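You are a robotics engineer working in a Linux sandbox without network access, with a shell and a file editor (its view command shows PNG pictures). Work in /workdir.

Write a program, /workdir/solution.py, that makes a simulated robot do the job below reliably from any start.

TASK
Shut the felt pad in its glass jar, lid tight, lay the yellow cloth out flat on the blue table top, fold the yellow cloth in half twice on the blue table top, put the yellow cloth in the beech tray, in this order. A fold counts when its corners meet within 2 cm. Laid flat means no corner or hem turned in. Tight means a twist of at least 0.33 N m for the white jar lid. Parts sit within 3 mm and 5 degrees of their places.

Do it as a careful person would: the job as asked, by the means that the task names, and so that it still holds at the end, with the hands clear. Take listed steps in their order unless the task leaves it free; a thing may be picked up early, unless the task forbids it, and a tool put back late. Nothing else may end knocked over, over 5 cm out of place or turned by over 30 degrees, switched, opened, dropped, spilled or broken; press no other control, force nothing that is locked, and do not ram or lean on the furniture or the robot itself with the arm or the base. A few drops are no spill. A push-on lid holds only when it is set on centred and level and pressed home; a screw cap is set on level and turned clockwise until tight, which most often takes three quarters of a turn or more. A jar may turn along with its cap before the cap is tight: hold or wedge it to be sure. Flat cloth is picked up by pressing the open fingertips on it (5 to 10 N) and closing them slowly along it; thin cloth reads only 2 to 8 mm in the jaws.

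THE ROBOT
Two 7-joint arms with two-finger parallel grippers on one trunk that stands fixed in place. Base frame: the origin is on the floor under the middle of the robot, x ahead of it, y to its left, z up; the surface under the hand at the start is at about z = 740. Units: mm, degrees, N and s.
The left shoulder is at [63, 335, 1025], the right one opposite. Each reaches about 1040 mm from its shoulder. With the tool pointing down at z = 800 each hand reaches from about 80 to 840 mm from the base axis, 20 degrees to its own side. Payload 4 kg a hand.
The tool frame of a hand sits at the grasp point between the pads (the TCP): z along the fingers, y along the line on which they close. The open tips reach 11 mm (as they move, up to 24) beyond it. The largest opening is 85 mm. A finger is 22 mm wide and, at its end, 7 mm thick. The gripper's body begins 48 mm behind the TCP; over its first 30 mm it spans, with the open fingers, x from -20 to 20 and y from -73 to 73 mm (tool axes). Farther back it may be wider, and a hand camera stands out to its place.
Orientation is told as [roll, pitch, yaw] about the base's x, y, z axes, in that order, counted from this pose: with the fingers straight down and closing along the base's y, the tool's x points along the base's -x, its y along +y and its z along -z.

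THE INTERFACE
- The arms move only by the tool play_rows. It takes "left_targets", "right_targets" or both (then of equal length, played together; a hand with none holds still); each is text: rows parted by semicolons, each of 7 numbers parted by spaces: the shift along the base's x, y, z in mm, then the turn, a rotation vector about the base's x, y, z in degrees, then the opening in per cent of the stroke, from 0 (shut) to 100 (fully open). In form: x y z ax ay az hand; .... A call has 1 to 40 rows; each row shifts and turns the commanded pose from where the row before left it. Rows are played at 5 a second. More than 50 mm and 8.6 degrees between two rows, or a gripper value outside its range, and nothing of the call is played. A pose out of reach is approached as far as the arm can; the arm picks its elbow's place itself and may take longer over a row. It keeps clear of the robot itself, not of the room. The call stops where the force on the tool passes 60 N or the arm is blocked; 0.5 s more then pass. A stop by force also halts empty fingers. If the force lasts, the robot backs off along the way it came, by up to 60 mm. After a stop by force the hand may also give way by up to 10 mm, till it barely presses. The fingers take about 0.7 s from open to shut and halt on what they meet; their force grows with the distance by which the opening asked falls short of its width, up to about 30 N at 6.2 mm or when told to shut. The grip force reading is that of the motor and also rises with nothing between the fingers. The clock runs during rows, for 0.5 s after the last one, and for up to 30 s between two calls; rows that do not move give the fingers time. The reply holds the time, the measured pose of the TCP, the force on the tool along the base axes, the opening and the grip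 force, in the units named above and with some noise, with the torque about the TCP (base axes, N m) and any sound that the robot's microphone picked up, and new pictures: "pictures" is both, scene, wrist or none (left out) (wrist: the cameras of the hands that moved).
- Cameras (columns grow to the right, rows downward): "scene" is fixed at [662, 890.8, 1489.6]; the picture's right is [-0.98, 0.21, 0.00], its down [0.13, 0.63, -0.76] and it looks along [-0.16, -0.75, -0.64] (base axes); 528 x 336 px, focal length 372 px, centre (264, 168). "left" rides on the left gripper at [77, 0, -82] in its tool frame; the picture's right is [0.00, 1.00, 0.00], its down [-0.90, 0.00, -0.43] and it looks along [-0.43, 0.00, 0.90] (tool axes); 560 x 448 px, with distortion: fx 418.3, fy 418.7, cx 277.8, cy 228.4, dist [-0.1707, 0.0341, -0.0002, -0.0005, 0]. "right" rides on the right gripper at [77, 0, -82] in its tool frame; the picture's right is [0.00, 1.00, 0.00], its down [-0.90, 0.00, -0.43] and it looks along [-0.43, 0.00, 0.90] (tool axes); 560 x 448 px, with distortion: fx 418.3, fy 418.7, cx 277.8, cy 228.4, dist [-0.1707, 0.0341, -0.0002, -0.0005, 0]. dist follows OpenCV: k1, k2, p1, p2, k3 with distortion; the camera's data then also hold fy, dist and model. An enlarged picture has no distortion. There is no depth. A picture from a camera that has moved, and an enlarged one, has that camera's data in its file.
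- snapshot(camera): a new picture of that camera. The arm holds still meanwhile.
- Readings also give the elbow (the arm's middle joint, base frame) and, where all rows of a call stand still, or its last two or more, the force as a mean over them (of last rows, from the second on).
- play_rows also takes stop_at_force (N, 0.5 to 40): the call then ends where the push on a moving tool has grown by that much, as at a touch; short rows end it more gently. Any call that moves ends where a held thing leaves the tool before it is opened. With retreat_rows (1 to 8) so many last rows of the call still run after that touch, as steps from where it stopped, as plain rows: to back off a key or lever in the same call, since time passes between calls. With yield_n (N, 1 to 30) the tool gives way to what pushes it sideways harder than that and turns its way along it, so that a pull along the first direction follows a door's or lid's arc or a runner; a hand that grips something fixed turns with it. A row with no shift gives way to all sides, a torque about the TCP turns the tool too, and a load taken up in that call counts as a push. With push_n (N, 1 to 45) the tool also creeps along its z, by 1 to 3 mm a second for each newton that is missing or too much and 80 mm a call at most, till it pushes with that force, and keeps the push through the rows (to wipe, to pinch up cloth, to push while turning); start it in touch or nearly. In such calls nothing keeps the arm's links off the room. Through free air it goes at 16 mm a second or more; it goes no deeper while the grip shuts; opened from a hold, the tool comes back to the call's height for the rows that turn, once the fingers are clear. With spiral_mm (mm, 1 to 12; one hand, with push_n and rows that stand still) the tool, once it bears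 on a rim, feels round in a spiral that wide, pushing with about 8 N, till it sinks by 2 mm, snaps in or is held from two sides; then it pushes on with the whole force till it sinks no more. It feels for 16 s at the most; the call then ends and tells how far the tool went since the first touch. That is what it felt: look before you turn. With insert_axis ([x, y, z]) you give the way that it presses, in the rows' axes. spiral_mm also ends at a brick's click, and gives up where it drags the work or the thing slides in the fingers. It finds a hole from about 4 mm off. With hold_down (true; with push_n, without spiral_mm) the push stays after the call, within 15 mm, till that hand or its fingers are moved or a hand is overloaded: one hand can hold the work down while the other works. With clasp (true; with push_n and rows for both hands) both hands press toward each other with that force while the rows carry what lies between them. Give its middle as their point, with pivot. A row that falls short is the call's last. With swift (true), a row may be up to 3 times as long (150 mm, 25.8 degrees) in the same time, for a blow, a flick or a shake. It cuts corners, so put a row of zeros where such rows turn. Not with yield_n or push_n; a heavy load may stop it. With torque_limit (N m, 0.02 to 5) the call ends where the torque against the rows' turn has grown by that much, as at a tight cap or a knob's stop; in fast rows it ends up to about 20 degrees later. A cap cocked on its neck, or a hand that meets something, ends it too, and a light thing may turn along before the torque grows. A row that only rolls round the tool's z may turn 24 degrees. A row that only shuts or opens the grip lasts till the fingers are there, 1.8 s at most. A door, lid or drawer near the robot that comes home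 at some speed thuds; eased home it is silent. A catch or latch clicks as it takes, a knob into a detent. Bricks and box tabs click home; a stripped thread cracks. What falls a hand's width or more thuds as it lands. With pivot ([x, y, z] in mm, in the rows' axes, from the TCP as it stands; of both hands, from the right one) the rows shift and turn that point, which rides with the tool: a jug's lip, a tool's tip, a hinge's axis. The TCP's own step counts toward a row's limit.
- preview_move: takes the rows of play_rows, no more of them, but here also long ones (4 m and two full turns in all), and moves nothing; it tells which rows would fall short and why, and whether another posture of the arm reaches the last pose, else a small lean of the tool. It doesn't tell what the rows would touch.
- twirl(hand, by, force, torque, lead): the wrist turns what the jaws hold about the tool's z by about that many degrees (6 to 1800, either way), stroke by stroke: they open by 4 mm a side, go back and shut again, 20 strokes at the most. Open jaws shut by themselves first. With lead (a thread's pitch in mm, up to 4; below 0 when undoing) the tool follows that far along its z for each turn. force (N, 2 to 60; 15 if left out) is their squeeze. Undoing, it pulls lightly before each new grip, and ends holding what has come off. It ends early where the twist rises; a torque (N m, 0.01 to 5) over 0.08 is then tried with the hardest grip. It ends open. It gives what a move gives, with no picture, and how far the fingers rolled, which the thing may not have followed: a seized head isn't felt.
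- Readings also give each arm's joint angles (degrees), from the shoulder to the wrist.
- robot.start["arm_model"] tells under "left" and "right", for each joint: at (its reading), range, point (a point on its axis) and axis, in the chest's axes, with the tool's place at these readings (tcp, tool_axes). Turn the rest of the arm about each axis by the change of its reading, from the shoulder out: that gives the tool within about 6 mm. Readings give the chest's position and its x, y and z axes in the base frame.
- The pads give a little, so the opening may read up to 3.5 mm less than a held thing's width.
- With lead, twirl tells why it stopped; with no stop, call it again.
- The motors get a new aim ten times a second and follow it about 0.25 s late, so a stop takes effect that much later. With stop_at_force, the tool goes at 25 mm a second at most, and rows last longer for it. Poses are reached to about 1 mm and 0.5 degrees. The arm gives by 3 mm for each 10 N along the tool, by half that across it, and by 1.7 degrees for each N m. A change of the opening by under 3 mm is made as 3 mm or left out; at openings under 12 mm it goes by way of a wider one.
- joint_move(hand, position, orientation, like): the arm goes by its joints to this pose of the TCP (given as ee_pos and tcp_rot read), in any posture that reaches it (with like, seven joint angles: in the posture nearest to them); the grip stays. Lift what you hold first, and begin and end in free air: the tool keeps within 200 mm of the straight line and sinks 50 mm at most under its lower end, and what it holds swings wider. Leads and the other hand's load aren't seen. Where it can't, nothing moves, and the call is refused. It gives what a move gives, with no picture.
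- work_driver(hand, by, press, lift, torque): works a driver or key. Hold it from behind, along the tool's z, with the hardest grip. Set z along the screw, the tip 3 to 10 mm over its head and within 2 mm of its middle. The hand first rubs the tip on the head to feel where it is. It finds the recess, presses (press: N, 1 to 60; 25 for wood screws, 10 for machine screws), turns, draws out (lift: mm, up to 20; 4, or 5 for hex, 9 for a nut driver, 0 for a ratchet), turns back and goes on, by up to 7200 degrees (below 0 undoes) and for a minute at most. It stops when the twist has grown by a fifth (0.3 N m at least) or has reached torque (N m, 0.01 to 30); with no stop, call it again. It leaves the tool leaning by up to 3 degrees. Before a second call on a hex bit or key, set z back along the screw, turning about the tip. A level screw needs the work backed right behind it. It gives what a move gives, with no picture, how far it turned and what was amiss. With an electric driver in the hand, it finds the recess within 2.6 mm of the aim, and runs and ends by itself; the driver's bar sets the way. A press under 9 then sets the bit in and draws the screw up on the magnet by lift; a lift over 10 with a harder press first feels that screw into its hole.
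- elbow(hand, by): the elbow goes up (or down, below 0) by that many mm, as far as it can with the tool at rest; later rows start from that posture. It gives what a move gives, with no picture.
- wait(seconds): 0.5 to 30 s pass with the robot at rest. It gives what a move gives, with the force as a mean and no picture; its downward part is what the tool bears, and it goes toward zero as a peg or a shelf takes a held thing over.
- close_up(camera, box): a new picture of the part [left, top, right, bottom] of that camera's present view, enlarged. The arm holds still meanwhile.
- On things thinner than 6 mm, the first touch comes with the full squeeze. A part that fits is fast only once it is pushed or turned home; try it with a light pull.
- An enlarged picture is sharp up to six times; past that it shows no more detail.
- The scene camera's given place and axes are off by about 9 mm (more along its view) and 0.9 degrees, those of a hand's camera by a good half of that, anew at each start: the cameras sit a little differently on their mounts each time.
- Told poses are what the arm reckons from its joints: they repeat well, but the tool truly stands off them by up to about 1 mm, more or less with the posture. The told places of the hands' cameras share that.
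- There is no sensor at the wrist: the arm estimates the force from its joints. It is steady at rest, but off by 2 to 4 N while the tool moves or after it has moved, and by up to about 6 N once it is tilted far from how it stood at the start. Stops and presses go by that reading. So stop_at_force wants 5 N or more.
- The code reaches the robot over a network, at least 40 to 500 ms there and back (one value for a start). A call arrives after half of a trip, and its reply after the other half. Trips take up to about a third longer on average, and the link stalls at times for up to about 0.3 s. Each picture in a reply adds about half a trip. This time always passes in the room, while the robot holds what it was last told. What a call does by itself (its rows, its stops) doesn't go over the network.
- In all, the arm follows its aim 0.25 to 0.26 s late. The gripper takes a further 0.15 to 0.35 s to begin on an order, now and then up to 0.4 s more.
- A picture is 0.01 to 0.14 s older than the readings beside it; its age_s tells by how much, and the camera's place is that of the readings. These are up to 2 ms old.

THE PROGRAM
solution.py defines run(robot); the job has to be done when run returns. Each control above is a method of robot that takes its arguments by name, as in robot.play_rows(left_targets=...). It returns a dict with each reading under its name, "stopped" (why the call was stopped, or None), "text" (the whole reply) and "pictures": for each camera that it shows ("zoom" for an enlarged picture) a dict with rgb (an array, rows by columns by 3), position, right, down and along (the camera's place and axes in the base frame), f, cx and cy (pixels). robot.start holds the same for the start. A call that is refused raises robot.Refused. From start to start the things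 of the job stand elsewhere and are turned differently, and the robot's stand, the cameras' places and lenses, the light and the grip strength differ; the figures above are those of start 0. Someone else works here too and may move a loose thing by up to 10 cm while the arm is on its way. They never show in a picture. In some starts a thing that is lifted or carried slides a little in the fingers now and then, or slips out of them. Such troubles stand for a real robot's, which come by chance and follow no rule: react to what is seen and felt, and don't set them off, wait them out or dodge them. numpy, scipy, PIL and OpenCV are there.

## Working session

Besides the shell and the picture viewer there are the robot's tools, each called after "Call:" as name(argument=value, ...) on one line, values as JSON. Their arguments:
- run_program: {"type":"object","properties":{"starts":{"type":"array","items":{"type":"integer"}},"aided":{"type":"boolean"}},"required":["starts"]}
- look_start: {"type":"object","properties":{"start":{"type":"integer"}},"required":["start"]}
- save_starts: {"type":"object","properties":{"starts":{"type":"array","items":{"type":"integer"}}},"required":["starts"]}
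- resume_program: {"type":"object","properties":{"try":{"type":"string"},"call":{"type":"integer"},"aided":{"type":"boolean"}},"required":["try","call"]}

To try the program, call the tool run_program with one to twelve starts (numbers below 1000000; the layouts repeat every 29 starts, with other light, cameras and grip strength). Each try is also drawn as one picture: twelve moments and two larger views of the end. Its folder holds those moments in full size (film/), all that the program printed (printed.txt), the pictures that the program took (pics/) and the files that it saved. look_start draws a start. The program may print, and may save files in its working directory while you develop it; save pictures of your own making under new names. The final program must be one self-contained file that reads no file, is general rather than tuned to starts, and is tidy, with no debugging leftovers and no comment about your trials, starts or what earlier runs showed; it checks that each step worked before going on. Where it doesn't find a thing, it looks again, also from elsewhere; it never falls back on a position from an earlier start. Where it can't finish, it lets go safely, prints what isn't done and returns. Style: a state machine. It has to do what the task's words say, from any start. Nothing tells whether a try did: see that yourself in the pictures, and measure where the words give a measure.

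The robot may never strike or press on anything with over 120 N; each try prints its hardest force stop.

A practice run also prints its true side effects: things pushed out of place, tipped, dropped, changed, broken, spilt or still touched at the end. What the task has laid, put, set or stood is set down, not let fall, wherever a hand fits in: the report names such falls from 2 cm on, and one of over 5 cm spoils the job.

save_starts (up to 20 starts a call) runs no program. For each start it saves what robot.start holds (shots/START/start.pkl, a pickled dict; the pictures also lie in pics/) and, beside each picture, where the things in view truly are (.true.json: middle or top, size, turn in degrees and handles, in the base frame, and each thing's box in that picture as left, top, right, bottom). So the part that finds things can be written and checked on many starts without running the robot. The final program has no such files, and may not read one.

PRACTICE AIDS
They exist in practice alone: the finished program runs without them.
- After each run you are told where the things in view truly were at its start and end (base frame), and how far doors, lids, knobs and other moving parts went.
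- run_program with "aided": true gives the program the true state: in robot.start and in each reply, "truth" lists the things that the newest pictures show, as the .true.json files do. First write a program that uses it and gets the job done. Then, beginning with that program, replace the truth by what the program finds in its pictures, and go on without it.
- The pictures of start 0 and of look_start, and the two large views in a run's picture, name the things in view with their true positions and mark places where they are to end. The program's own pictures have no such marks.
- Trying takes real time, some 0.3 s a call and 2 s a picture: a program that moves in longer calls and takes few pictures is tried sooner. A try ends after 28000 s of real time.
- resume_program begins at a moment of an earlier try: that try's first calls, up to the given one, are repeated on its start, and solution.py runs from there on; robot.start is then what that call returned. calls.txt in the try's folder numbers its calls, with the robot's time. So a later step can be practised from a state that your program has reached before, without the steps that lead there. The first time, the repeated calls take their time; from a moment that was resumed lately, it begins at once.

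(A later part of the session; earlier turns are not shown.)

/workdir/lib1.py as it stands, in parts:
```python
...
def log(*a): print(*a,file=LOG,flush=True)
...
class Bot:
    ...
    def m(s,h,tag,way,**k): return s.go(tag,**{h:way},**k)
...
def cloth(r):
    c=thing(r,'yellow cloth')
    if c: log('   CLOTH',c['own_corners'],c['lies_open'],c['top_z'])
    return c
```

View /workdir/out/m.png

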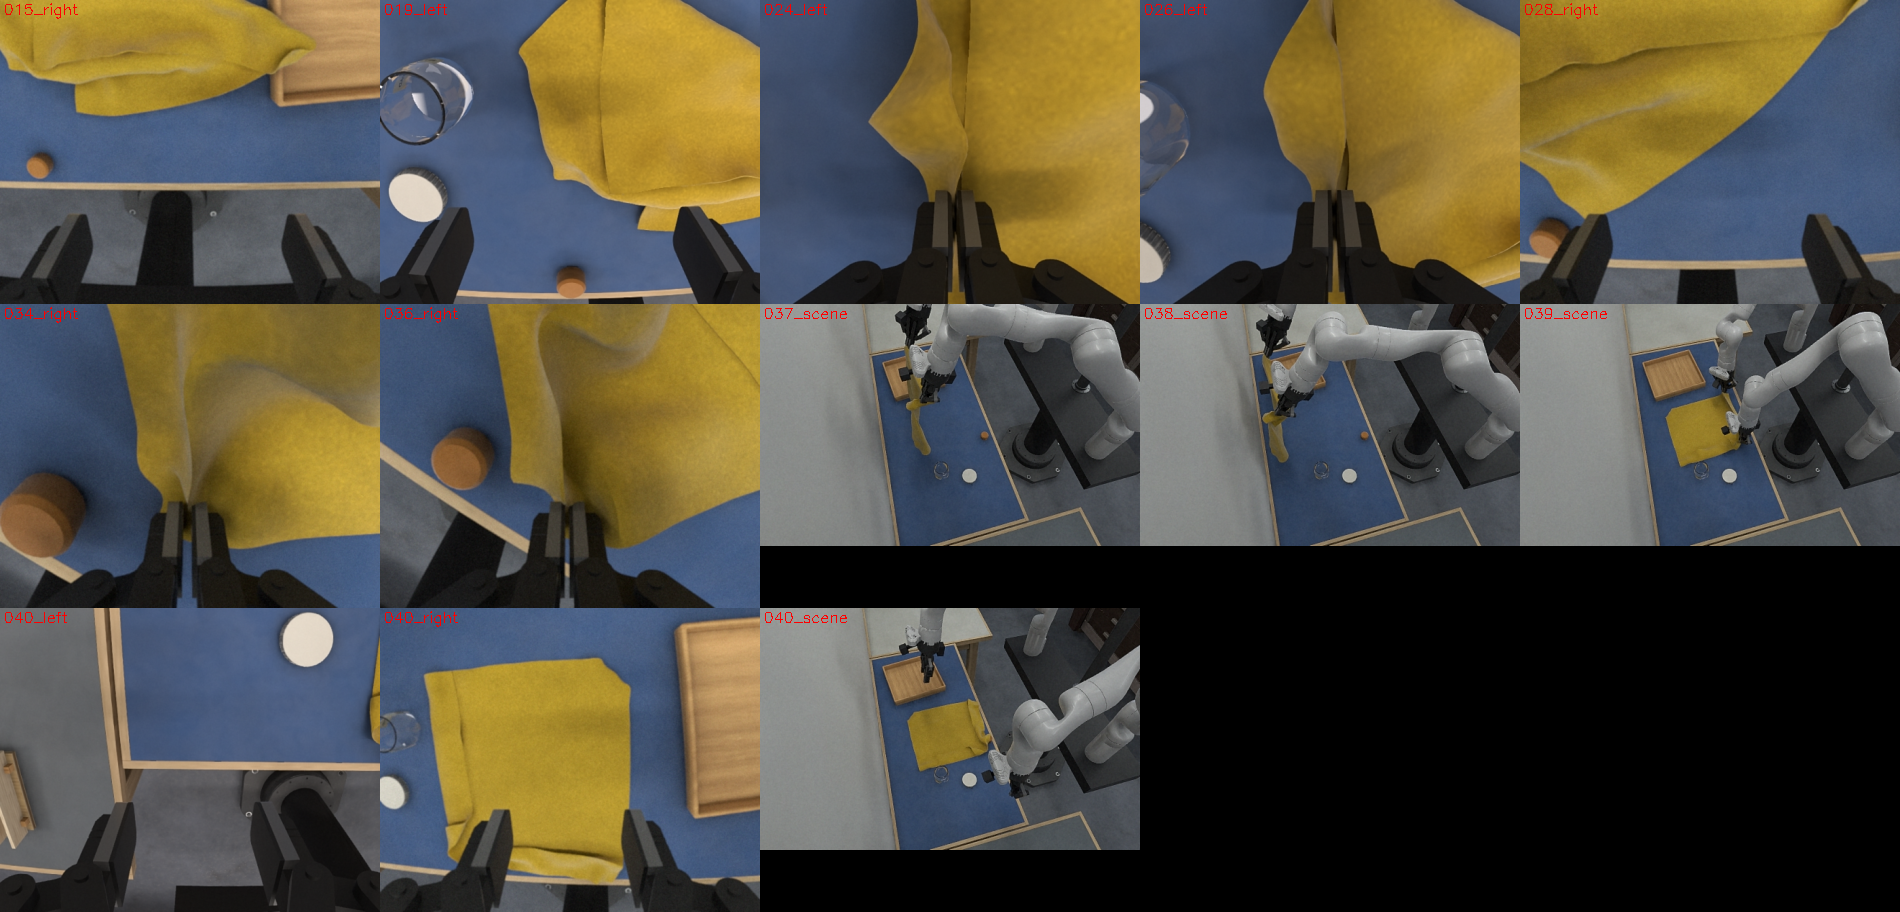

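```bash
cd /workdir; ls -la; ls runs; cat lib1.py; echo ------; cat exp.py; ls tools; cat tools/mont.py tools/lg.sh
```

```text
total 56
drwxr-xr-x  8 agent agent 4096 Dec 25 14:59 .
drwxr-xr-x 22 root  root  4096 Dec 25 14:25 ..
-rw-r--r--  1 agent agent 1611 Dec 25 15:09 exp.py
-rw-r--r--  1 agent agent 2678 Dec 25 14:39 lib0.py
-rw-r--r--  1 agent agent 4871 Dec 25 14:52 lib1.py
drwxr-xr-x  2 agent agent 4096 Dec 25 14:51 out
drwxr-xr-x  2 agent agent 4096 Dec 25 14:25 pics
drwxr-xr-x 23 agent agent 4096 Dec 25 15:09 runs
drwxr-xr-x 42 agent agent 4096 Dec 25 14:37 shots
-rw-r--r--  1 agent agent 6482 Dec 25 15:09 solution.py
drwxr-xr-x  3 agent agent 4096 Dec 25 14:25 start0
drwxr-xr-x  2 agent agent 4096 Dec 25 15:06 tools
003_start0
004_start0
005_start0
005_start1
005_start14
005_start19
005_start2
005_start20
005_start21
005_start25
005_start26
005_start27
005_start6
005_start7
006_start14
007_start0
008_start0
008_start17
009_start17
010_start2
011_start14
import time, json, os, sys
import numpy as np, cv2
from scipy.spatial.transform import Rotation as Rot
LOG=open('log.txt','w')
def log(*a): print(*a,file=LOG,flush=True)
R0=np.diag([-1.,1,-1])
SH={'left':np.array([63.,335,1025]),'right':np.array([63.,-335,1025])}
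def rot(rpy): return Rot.from_euler('xyz',rpy,degrees=True).as_matrix()@R0
def wrap(a): return (a+180)%360-180
def unit(v): v=np.array(v,float); return v/np.linalg.norm(v)
def ang(v): return np.degrees(np.arctan2(v[1],v[0]))
def dirn(a): return np.array([np.cos(np.radians(a)),np.sin(np.radians(a))])
def orient(yaw,lean):
    return Rot.from_rotvec([lean[1],-lean[0],0],degrees=True).as_matrix()@rot([0,0,yaw])
def split(R):
    z=R[:,2]; t=np.degrees(np.arccos(np.clip(-z[2],-1,1))); n=np.hypot(z[0],z[1])
    lean=t*z[:2]/n if n>1e-9 else np.zeros(2)
    Q=Rot.from_rotvec([lean[1],-lean[0],0],degrees=True).as_matrix().T@R@R0
    return ang(Q[:2,0]),lean
def az(h,p): return ang(np.array(p[:2])-SH[h][:2])
def reach_ok(h,p,lean,far=715):
    z=orient(0,lean)[:,2]; w=np.array(p)-309.5*z-SH[h]; d=np.linalg.norm(w)
    if d>far or d<270: return False
    a=(420.8**2-314.3**2+d*d)/(2*d); up=unit(np.array([0,0,1.])-w*w[2]/d/d)
    e=w/d*a+up*np.sqrt(420.8**2-a*a)
    return np.degrees(np.arccos(unit(w-e)@z))<108
def need_lean(h,p):
    u=dirn(az(h,p))
    for t in range(0,90,2):
        if reach_ok(h,p,u*t): return u*t
    return u*70
class Bot:
    def __init__(s,robot):
        s.r=robot; s.last=robot.start; s.t0=time.time(); s.n=0
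        s.grip={h:(100 if s.last[h+'_finger_gap']>80 else 0) for h in('left','right')}
    def pos(s,h): return np.array(s.last[h+'_ee_pos'],float)
    def R(s,h): return rot(s.last[h+'_tcp_rot'])
    def gap(s,h): return s.last[h+'_finger_gap']
    def call(s,name,tag='',hands=('left','right'),**k):
        t=time.time(); r=getattr(s.r,name)(**k); s.n+=1
        if 'left_ee_pos' in r: s.last=r
        o=f"[{s.n}] {name} {tag} real {time.time()-t:.1f}s clock {r.get('clock')} stopped={r.get('stopped')}"
        if 'left_ee_pos' in r:
            for h in hands: o+=f"\n     {h[0]} {r[h+'_ee_pos']} {r[h+'_tcp_rot']} F{r[h+'_contact_force']} M{r[h+'_moment']} gap {r[h+'_finger_gap']} g {r[h+'_grasp_force']} q {[round(x) for x in r[h+'_joint angles']]}"
        extra=[l for l in r['text'].split('\n') if not l.startswith(('left_','right_','clock','chest','taken','stopped in')) and 'joints allow' not in l]
        if extra: o+='\n     | '+' | '.join(extra)[:600]
        log(o)
        return r
    def rows(s,h,way,step,turn):
        p,g=s.pos(h),s.grip[h]; out=[]; R=s.R(h); yaw,lean=split(R)
        j7=s.last[h+'_joint angles'][6]
        spin=j7+wrap(yaw-az(h,p)-180-j7); yaw=spin+180+az(h,p)
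        for w in way:
            q=np.array(w['p'],float) if 'p' in w else p+np.array(w.get('d',(0,0,0)),float)
            y2=yaw+w.get('dyaw',0)
            if 'yaw' in w:
                y2=180+az(h,q)+wrap(w['yaw']-180-az(h,q))
                if w.get('sym'): y2=180+az(h,q)+(w['yaw']-az(h,q)+90)%180-90
            l2=w.get('lean',lean)
            if isinstance(l2,str): l2=need_lean(h,q)
            l2=np.array(l2,float); g2=w.get('g',g)
            n=w.get('n') or max(1,int(np.ceil(max(np.linalg.norm(q-p)/w.get('step',step),np.hypot(y2-yaw,np.linalg.norm(l2-lean))*1.1/turn))))
            for i in range(1,n+1):
                Q=orient(yaw+(y2-yaw)*i/n,lean+(l2-lean)*i/n)
                out.append([*((q-p)/n),*Rot.from_matrix(Q@R.T).as_rotvec(degrees=True),g+(g2-g)*i/n if w.get('ramp') else g2]); R=Q
            p,yaw,lean,g=q,y2,l2,g2
        s.grip[h]=g
        return out
    def go(s,tag='',left=None,right=None,step=45,turn=8,pictures='none',**k):
        rr={h:s.rows(h,w if isinstance(w,list) else [w],step,turn) for h,w in(('left',left),('right',right)) if w is not None}
        n=max(map(len,rr.values()))
        for h in rr: rr[h]+=[[0]*6+[rr[h][-1][6]]]*(n-len(rr[h]))
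        for i in range(0,n,40):
            a={h+'_targets':'; '.join(' '.join(f'{v:.3f}' for v in r) for r in rr[h][i:i+40]) for h in rr}
            r=s.call('play_rows',tag+f' ({n} rows)',tuple(rr),pictures=pictures if i+40>=n else 'none',**a,**k)
            if r['stopped']: break
        return r
    def m(s,h,tag,way,**k): return s.go(tag,**{h:way},**k)
    def pinch(s,h,xy,yaw,opening=60,push=7,n=10,lean=(0,0),sym=True,top=850):
        s.m(h,'above',dict(p=[*xy,top],yaw=yaw,sym=sym,g=opening/0.85,lean=lean))
        s.m(h,'near',dict(p=[*xy,775]))
        s.m(h,'touch',dict(p=[*xy,742],step=4),stop_at_force=6)
        return s.m(h,'close',[dict(n=2),dict(g=0,n=n,ramp=True),dict(n=2)],push_n=push,pictures='wrist')
def thing(r,name):
    t=r.get('truth') or []
    for x in t:
        if x['name']==name: return x
def cloth(r):
    c=thing(r,'yellow cloth')
    if c: log('   CLOTH',c['own_corners'],c['lies_open'],c['top_z'])
    return c
------
def run(robot):
    b=Bot(robot)
    b.m('right','away',dict(p=[500,-200,1020]))
    b.call('joint_move',hand='left',position=[520,330,1020],orientation=[0,0,180],like=[0,35,0,70,0,75,0])
    for op in (50,60,70):
        r=b.m('left','look',dict(p=[700,150,900],yaw=180),pictures='wrist'); c=cloth(r)
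        p=np.array(c['own_corners'][3][:2])
        b.pinch('left',p-[0,op/2+5],0,opening=op,n=8)
        r=b.m('left','lift',dict(d=[0,0,60]),pictures='wrist')
        if b.gap('left')>1: break
    b.m('left','off',dict(p=[720,170,900]))
    for op in (40,50,60):
        r=b.m('right','look',dict(p=[600,0,860],yaw=180),pictures='wrist'); c=cloth(r)
        p=np.array(c['own_corners'][2][:2])
        b.pinch('right',p+dirn(-50)*(op/2+5),-50+90,opening=op,n=8)
        r=b.m('right','lift',dict(d=[0,0,60]),pictures='wrist'); cloth(r)
        if b.gap('right')>1: break
    r=b.go('up',left=dict(p=[740,170,1130],lean='auto',n=16),right=dict(p=[740,-100,1130],lean='auto',n=16),pictures='scene'); cloth(r)
    r=b.go('up',left=[dict(p=[820,180,1100],lean='auto',n=8),dict(n=4)],right=[dict(p=[820,-110,1100],lean='auto',n=8),dict(n=4)],pictures='scene'); cloth(r)
    r=b.go('lay',left=[dict(p=[800,180,1040],lean='auto',n=4),dict(p=[520,180,790],lean=(0,0),n=16)],right=[dict(p=[800,-110,1040],lean='auto',n=4),dict(p=[520,-110,790],lean=(0,0),n=16)],pictures='scene'); cloth(r)
    r=b.go('open',left=[dict(d=[0,0,-20]),dict(g=60,n=5),dict(d=[0,0,100]),dict(p=[550,400,1000])],right=[dict(d=[0,0,-20]),dict(g=60,n=5),dict(d=[0,0,100]),dict(p=[700,0,1050],lean='auto',yaw=180)],pictures='both'); cloth(r)
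col.py
lay.py
lg.sh
mont.py
side.py
tab.py
import sys, cv2, numpy as np, os
# usage: mont.py out cols width files...
out,cols,w=sys.argv[1],int(sys.argv[2]),int(sys.argv[3]); ims=[]
for f in sys.argv[4:]:
    im=cv2.imread(f); h=int(w*0.8); s=min(w/im.shape[1],h/im.shape[0])
    im=cv2.resize(im,None,fx=s,fy=s,interpolation=cv2.INTER_AREA if s<1 else cv2.INTER_CUBIC)
    c=np.zeros((h,w,3),np.uint8); c[:im.shape[0],:im.shape[1]]=im[:h,:w]
    cv2.putText(c,os.path.basename(f)[:-4],(3,14),0,0.5,(0,0,255),1); ims.append(c)
while len(ims)%cols: ims.append(ims[0]*0)
cv2.imwrite(out,np.vstack([np.hstack(ims[i:i+cols]) for i in range(0,len(ims),cols)]))
#!/bin/bash
cut -c1-${W:-150} runs/$1/log.txt | sed 's/ q \[.*//; s/real.*clock//; s/ stopped=None//; s/play_rows //; s/the force on the tool changed.*/FORCE/' | awk '/^\[/{printf "\n%s", $0; next} {sub(/^ +/," "); printf "%s", $0}'; echo
```

View /workdir/start0/pics/000_scene.png

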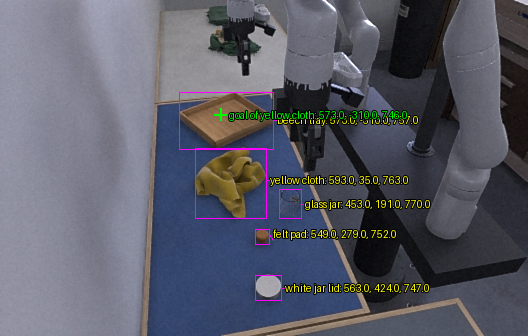

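```bash
cd /workdir; ls runs/011_start14 runs/011_start14/pics runs/011_start14/film; cat runs/011_start14/calls.txt; cat shots/0/pics/000_scene.true.json | head -150; cat shots/0/pics/000_scene.json; cat tools/lay.py; cat tools/tab.py; ls out
```

```text
runs/011_start14:
calls.txt
film
film.png
log.txt
pics
printed.txt
solution.py

runs/011_start14/film:
00_40s.png
01_55s.png
02_61s.png
03_72s.png
04_78s.png
05_84s.png
06_94s.png
07_101s.png
08_105s.png
09_110s.png
10_116s.png
11_116s.png

runs/011_start14/pics:
015_right.json
015_right.png
019_left.json
019_left.png
024_left.json
024_left.png
026_left.json
026_left.png
028_right.json
028_right.png
034_right.json
034_right.png
036_right.json
036_right.png
037_scene.json
037_scene.png
038_scene.json
038_scene.png
039_scene.json
039_scene.png
040_left.json
040_left.png
040_right.json
040_right.png
040_scene.json
040_scene.png
1 2.6 s play_rows
2 9.8 s play_rows
3 11.2 s play_rows
4 13.3 s play_rows
5 22.2 s play_rows
6 28.7 s play_rows
7 33.5 s play_rows
8 39.7 s play_rows
9 41.8 s play_rows
10 44.6 s play_rows
11 55.5 s joint_move
12 57.9 s play_rows
13 60.0 s play_rows
14 61.4 s play_rows
15 63.6 s play_rows
16 71.6 s play_rows
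17 73.2 s play_rows
18 75.0 s play_rows
19 78.1 s play_rows
20 80.5 s play_rows
21 82.0 s play_rows
22 84.2 s play_rows
23 94.0 s play_rows
24 96.9 s play_rows
25 101.4 s play_rows
26 105.0 s play_rows
27 110.2 s play_rows
28 115.5 s play_rows
{"time_s": 0.0, "things": [{"name": "glass jar", "centre": [453.0, 191.0, 770.0], "size": [58.0, 58.0, 60.0], "yaw": -68.0, "tilt": 0, "foot_top_z": [740.0, 800.0], "box": [279, 189, 301, 218]}, {"name": "felt pad", "centre": [549.0, 279.0, 752.0], "size": [34.0, 34.0, 24.0], "yaw": -8.0, "tilt": 0, "foot_top_z": [740.0, 764.0], "box": [255, 229, 269, 244]}, {"name": "white jar lid", "centre": [563.0, 424.0, 747.0], "size": [59.0, 58.0, 14.0], "yaw": -176.0, "tilt": 0, "foot_top_z": [740.0, 754.0], "box": [255, 275, 281, 300]}, {"name": "yellow cloth", "centre": [593.0, 35.0, 763.0], "corners": [[489.0, 34.0, 748.0], [547.0, -93.0, 741.0], [691.0, -13.0, 752.0], [612.0, 189.0, 751.0]], "top_z": 806.0, "own_corners": [[574.0, 23.0, 741.0], [547.0, -93.0, 741.0], [671.0, 83.0, 741.0], [580.0, 193.0, 741.0]], "lies_open": 0.27, "box": [195, 148, 266, 218]}, {"name": "cloth tray", "top": [573.0, -310.0, 746.0], "size": [234.0, 244.0], "yaw": -62.0}, {"name": "beech tray", "centre": [573.0, -310.0, 757.0], "size": [250.0, 260.0, 35.0], "yaw": -62.0, "tilt": 0, "foot_top_z": [740.0, 775.0], "box": [179, 92, 273, 149]}]}{"position": [662.0, 890.8, 1489.6], "right": [-0.9782, 0.2077, 0.0], "down": [0.1338, 0.6303, -0.7647], "along": [-0.1588, -0.7481, -0.6444], "f": 372.2, "cx": 264.0, "cy": 168.0, "age_s": 0.096}import pickle, json, numpy as np, cv2
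ims=[]
for s in range(29):
    T={}
    for ss in (s,s+29):
        for c in ('scene','left','right'):
            try:
                for x in json.load(open(f'shots/{ss}/pics/000_{c}.true.json'))['things']: T[x['name']]=x
            except FileNotFoundError: pass
    im=np.full((300,400,3),255,np.uint8)
    P=lambda p:(int(200-p[1]/5),int(260-p[0]/5))
    def rect(c,sz,yaw):
        a=np.radians(yaw);R=np.array([[np.cos(a),-np.sin(a)],[np.sin(a),np.cos(a)]])
        return np.array([P(np.array(c[:2])+R@np.array([i*sz[0]/2,j*sz[1]/2])) for i,j in((1,1),(1,-1),(-1,-1),(-1,1))])
    t=T.get('blue table top')
    if t: cv2.polylines(im,[rect(t['top'],t['size'],t['yaw'])],True,(255,0,0))
    t2=T.get('beech tray')
    if t2: cv2.polylines(im,[rect(t2['centre'],t2['size'],t2['yaw'])],True,(0,100,200))
    c=T['yellow cloth']
    cv2.polylines(im,[np.array([P(p) for p in c['corners']])],True,(0,200,200))
    cv2.polylines(im,[np.array([P(p) for p in c['own_corners']])],True,(0,200,0))
    for n,col in(('glass jar',(0,0,0)),('felt pad',(0,100,255)),('white jar lid',(150,150,150))):
        cv2.circle(im,P(T[n]['centre']),int(T[n]['size'][0]/10),col,1)
    for y in(335,-335):
        cv2.circle(im,P((63,y)),5,(0,0,255),-1); cv2.circle(im,P((63,y)),170,(200,200,255),1)
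    cv2.putText(im,str(s),(5,25),0,0.9,(255,0,0),2)
    ims.append(im)
    print(s,t and (t['top'],t['yaw']),c['own_corners'], [n for n in T if n not in('yellow cloth','glass jar','felt pad','white jar lid','beech tray','cloth tray','blue table top')])
ims.append(ims[0]*0)
cv2.imwrite('out/lay.png',np.vstack([np.hstack(ims[i:i+5]) for i in range(0,30,5)]))
import pickle, json, numpy as np, cv2
for s in range(40):
    d=pickle.load(open(f'shots/{s}/start.pkl','rb'))
    t=json.load(open(f'shots/{s}/pics/000_scene.true.json'))['things']
    o=f'{s:2d} '
    for x in t:
        n=x['name']
        if 'centre' not in x: continue
        o+=f"{n.split()[-1]} {[int(v) for v in x['centre']]} "
        if 'size' in x: o+=f"{[int(v) for v in x['size']]} "
        if n=='beech tray': o+=f"yaw {x['yaw']} z{x['foot_top_z'][0]}"
        if 'lies_open' in x: o+=f"open {x['lies_open']} top {x['top_z']} "
    print(o, d['left_ee_pos'], d['right_ee_pos'])
for k in range(0,30,10):
    ims=[]
    for s in range(k,k+10):
        d=pickle.load(open(f'shots/{s}/start.pkl','rb'))
        im=d['pictures']['scene']['rgb'].copy()
        cv2.putText(im,str(s),(5,25),0,0.9,(255,0,0),2)
        ims.append(im)
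    ims+= [np.zeros_like(ims[0])]*2
    M=np.vstack([np.hstack(ims[i:i+3]) for i in range(0,12,3)])
    cv2.imwrite(f'out/scenes{k}.png',M[...,::-1])
lay.png
m.png
s14_r.png
s1_r.png
s21_r.png
s26_r.png
s27_r.png
s2_r.png
s7_r.png
scenes0.png
scenes10.png
scenes20.png
z7.png
```

View /workdir/runs/011_start14/film.png

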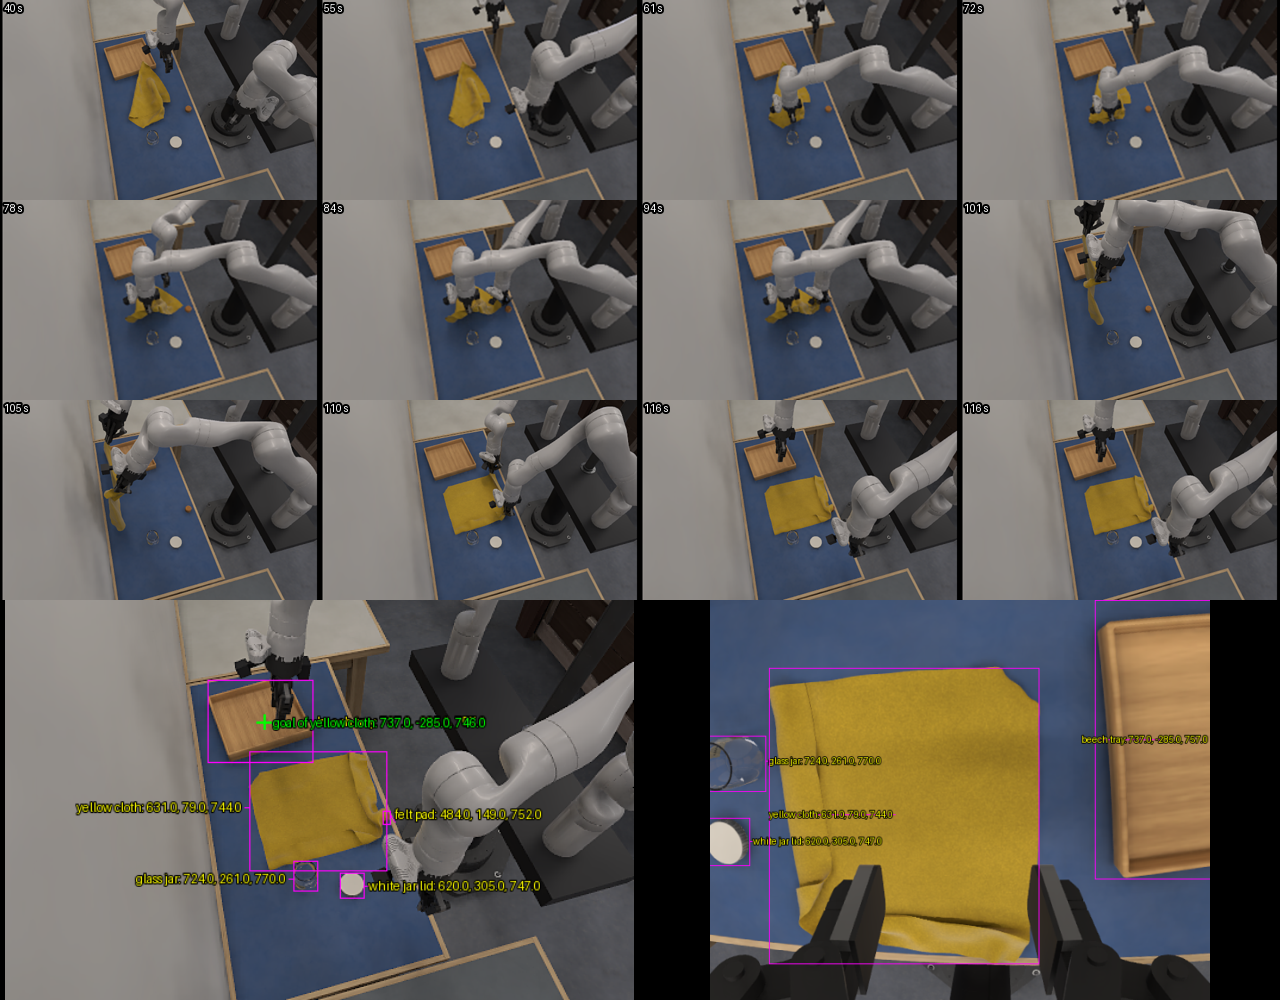

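View /workdir/out/lay.png

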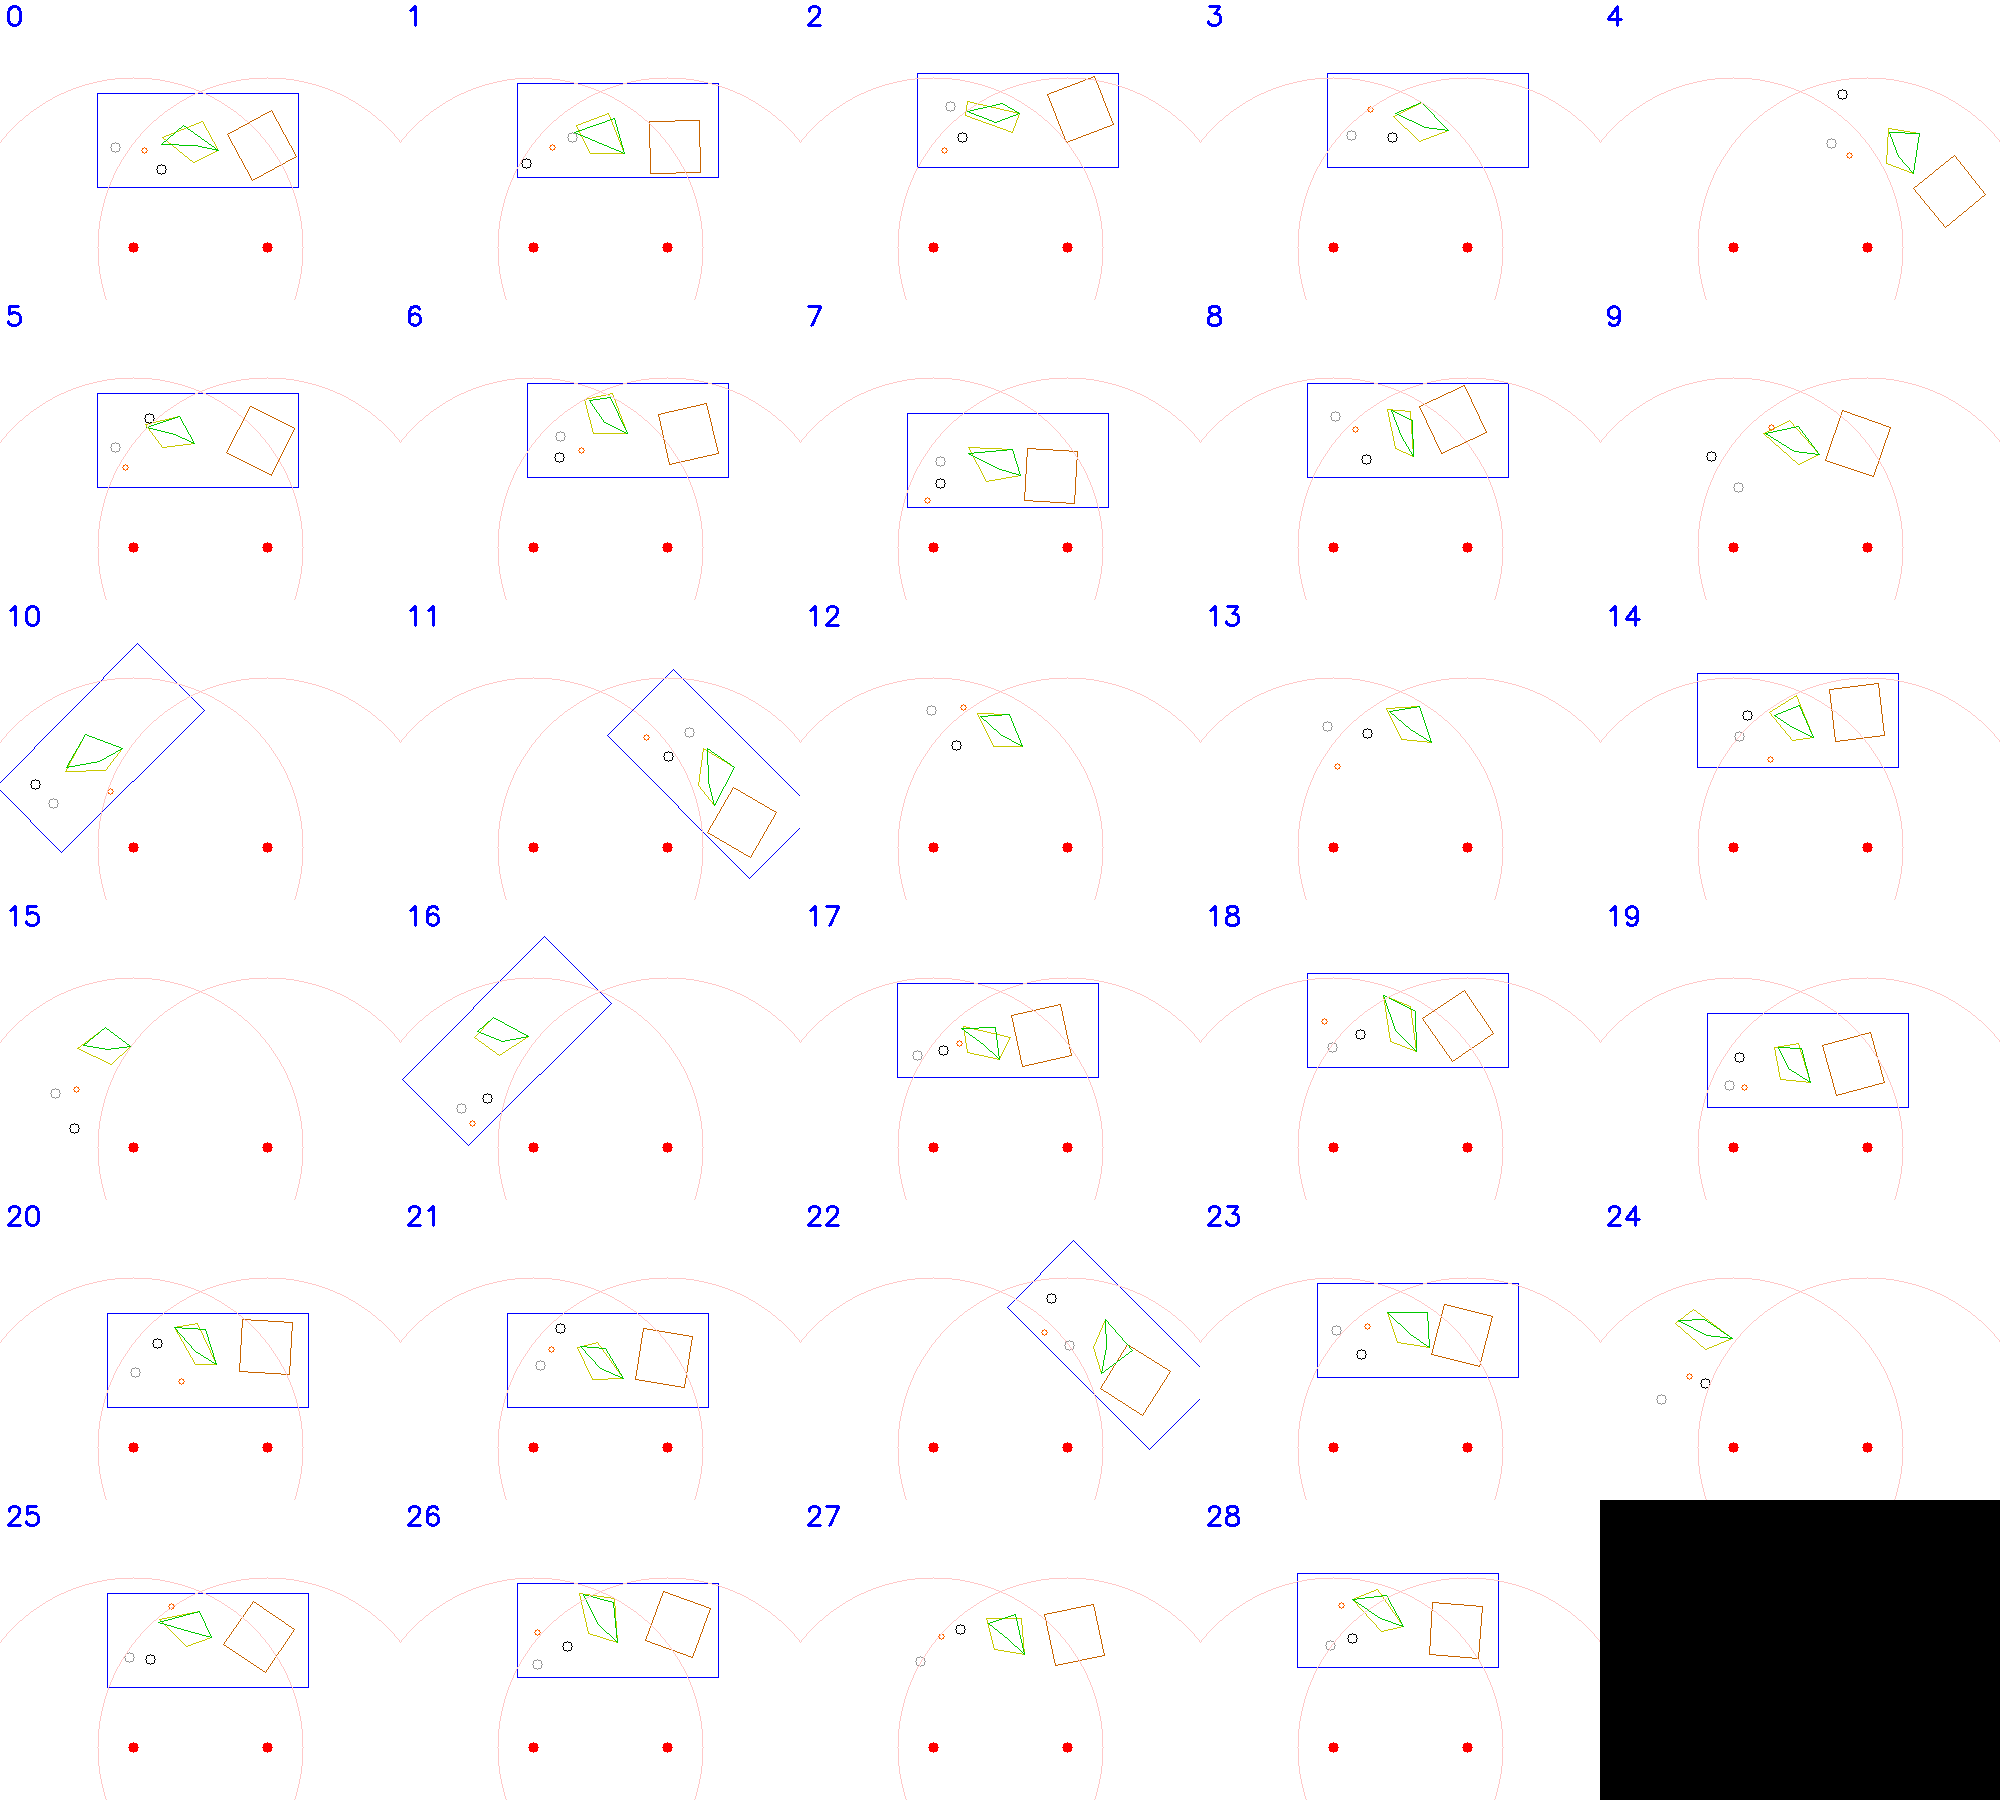

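```bash
cd /workdir; cat > exp.py <<'EOF'
RUN=int(os.path.basename(os.getcwd())[:3])
def tip(gap): return float(np.interp(gap,[0,40,58,85],[24,22,19,11]))
def run(robot):
    b=Bot(robot); b.grip={'left':60,'right':60}
    log(time.time())
    h='right'
    # closing direction = yaw+90
    tests={0:[(640,-55,90,40,7,8),(640,-55,90,30,7,8),(640,-55,90,50,7,8),(640,-55,90,24,10,8)],
           1:[(650,40,0,30,7,8),(650,40,0,40,7,8),(650,40,90,30,10,8),(650,40,0,20,7,8)]}[RUN%2]
    for x,y,yaw,op,push,n in tests:
        b.m(h,'near',[dict(p=[x,y,800],yaw=yaw,sym=True,g=op/0.85,lean=(0,0)),dict(p=[x,y,742+tip(op)+1])],pictures='wrist')
        b.m(h,f'close {op} {push}',[dict(n=4),dict(g=0,n=n,ramp=True),dict(n=2)],push_n=push,pictures='wrist')
        r=b.m(h,'lift',dict(d=[0,0,40]),pictures='wrist'); cloth(r)
        b.m(h,'down',dict(p=[x,y,767]))
        b.m(h,'open',[dict(n=3),dict(g=op/0.85,n=n,ramp=True),dict(n=1)],push_n=5)
        r=b.m(h,'lift',dict(d=[0,0,40]),pictures='wrist'); cloth(r)
    log(time.time())
EOF
cat lib1.py exp.py > solution.py; tail -8 runs/011_start14/log.txt | cut -c1-250
```

```text
[18] play_rows lay (20 rows) real 12.7s clock 110.2 stopped=None
     l [526.0, 173.8, 792.3] [0.9, 1.4, 179.9] F[3.7, -35.2, -2.2] M[-0.72, -0.12, 0.99] gap 8.0 g 39.4 q [12, 42, -9, 98, 8, 39, -25]
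     r [521.8, -102.4, 795.1] [-0.1, 1.5, -137.2] F[-4.7, 36.5, 0.4] M[0.99, -0.03, 0.46] gap 2.0 g 39.3 q [23, 44, -4, 93, 3, 42, 14]
   CLOTH [[806.0, 168.0, 743.0], [784.0, -50.0, 741.0], [505.0, -90.0, 743.0], [522.0, 173.0, 741.0]] 0.72 786.0
[19] play_rows open (16 rows) real 11.3s clock 115.5 stopped=None
     l [546.2, 427.4, 995.2] [-2.0, 0.1, 179.7] F[-1.7, -1.3, 0.2] M[0.07, -0.12, -0.02] gap 51.7 g 0.1 q [-14, 28, -6, 80, 5, 72, 7]
     r [703.6, -28.5, 1044.4] [-5.8, 11.2, 177.2] F[-1.1, 0.3, -1.1] M[0.02, -0.3, -0.11] gap 51.2 g 0.1 q [26, 53, 7, 24, -6, 90, -26]
   CLOTH [[808.0, 170.0, 743.0], [776.0, -49.0, 741.0], [461.0, -65.0, 741.0], [511.0, 177.0, 741.0]] 0.74 777.0
```

Call:
resume_program(try="011_start14", call=28, aided=true)

```text
start 14: the program ran to its end; ended at 196 s after 24 calls; force stops 0; side effects: none; picture: runs/012_start14/film.png
truly, at the start (base frame, mm): glass jar middle [724.0, 261.0, 770.0], turned 117.0 degrees; felt pad middle [502.0, 148.0, 752.0], turned -169.0 degrees; white jar lid middle [620.0, 305.0, 747.0], turned 122.0 degrees; yellow cloth middle [693.0, 32.0, 761.0], its own corners [[663.0, 40.0, 741.0], [612.0, -66.0, 741.0], [771.0, 5.0, 741.0], [724.0, 128.0, 741.0]], 26% lying open; blue table top top [700.0, 10.0, 740.0], turned 90.0 degrees; cloth tray top [737.0, -285.0, 746.0], turned -83.0 degrees; beech tray middle [737.0, -285.0, 757.0], turned -83.0 degrees
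truly, at the end (base frame, mm): glass jar middle [724.0, 261.0, 770.0], turned 117.0 degrees; felt pad middle [484.0, 149.0, 752.0], turned -176.0 degrees; white jar lid middle [620.0, 305.0, 747.0], turned 122.0 degrees; yellow cloth middle [631.0, 61.0, 744.0], its own corners [[808.0, 147.0, 742.0], [765.0, -71.0, 741.0], [459.0, -92.0, 741.0], [516.0, 165.0, 741.0]], 75% lying open; blue table top top [700.0, 10.0, 740.0], turned 90.0 degrees; cloth tray top [737.0, -285.0, 746.0], turned -83.0 degrees; beech tray middle [737.0, -285.0, 757.0], turned -83.0 degrees; short maple divider middle [415.0, 692.0, 769.0], turned -90.0 degrees; short maple divider middle [415.0, 722.0, 769.0], turned -90.0 degrees; short maple divider middle [415.0, 752.0, 769.0], turned -90.0 degrees
```

Call:
resume_program(try="011_start14", call=28, aided=true)

```text
start 14: the program ran to its end; ended at 193 s after 24 calls; force stops 0; side effects: none; picture: runs/013_start14/film.png
truly, at the start (base frame, mm): glass jar middle [724.0, 261.0, 770.0], turned 117.0 degrees; felt pad middle [502.0, 148.0, 752.0], turned -169.0 degrees; white jar lid middle [620.0, 305.0, 747.0], turned 122.0 degrees; yellow cloth middle [693.0, 32.0, 761.0], its own corners [[663.0, 40.0, 741.0], [612.0, -66.0, 741.0], [771.0, 5.0, 741.0], [724.0, 128.0, 741.0]], 26% lying open; blue table top top [700.0, 10.0, 740.0], turned 90.0 degrees; cloth tray top [737.0, -285.0, 746.0], turned -83.0 degrees; beech tray middle [737.0, -285.0, 757.0], turned -83.0 degrees
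truly, at the end (base frame, mm): glass jar middle [724.0, 261.0, 770.0], turned 117.0 degrees; felt pad middle [484.0, 149.0, 752.0], turned -176.0 degrees; white jar lid middle [620.0, 305.0, 747.0], turned 122.0 degrees; yellow cloth middle [632.0, 72.0, 745.0], its own corners [[813.0, 157.0, 742.0], [745.0, -55.0, 741.0], [462.0, -85.0, 741.0], [518.0, 172.0, 741.0]], 72% lying open; blue table top top [700.0, 10.0, 740.0], turned 90.0 degrees; cloth tray top [737.0, -285.0, 746.0], turned -83.0 degrees; beech tray middle [737.0, -285.0, 757.0], turned -83.0 degrees; short maple divider middle [415.0, 692.0, 769.0], turned -90.0 degrees; short maple divider middle [415.0, 722.0, 769.0], turned -90.0 degrees; short maple divider middle [415.0, 752.0, 769.0], turned -90.0 degrees
```

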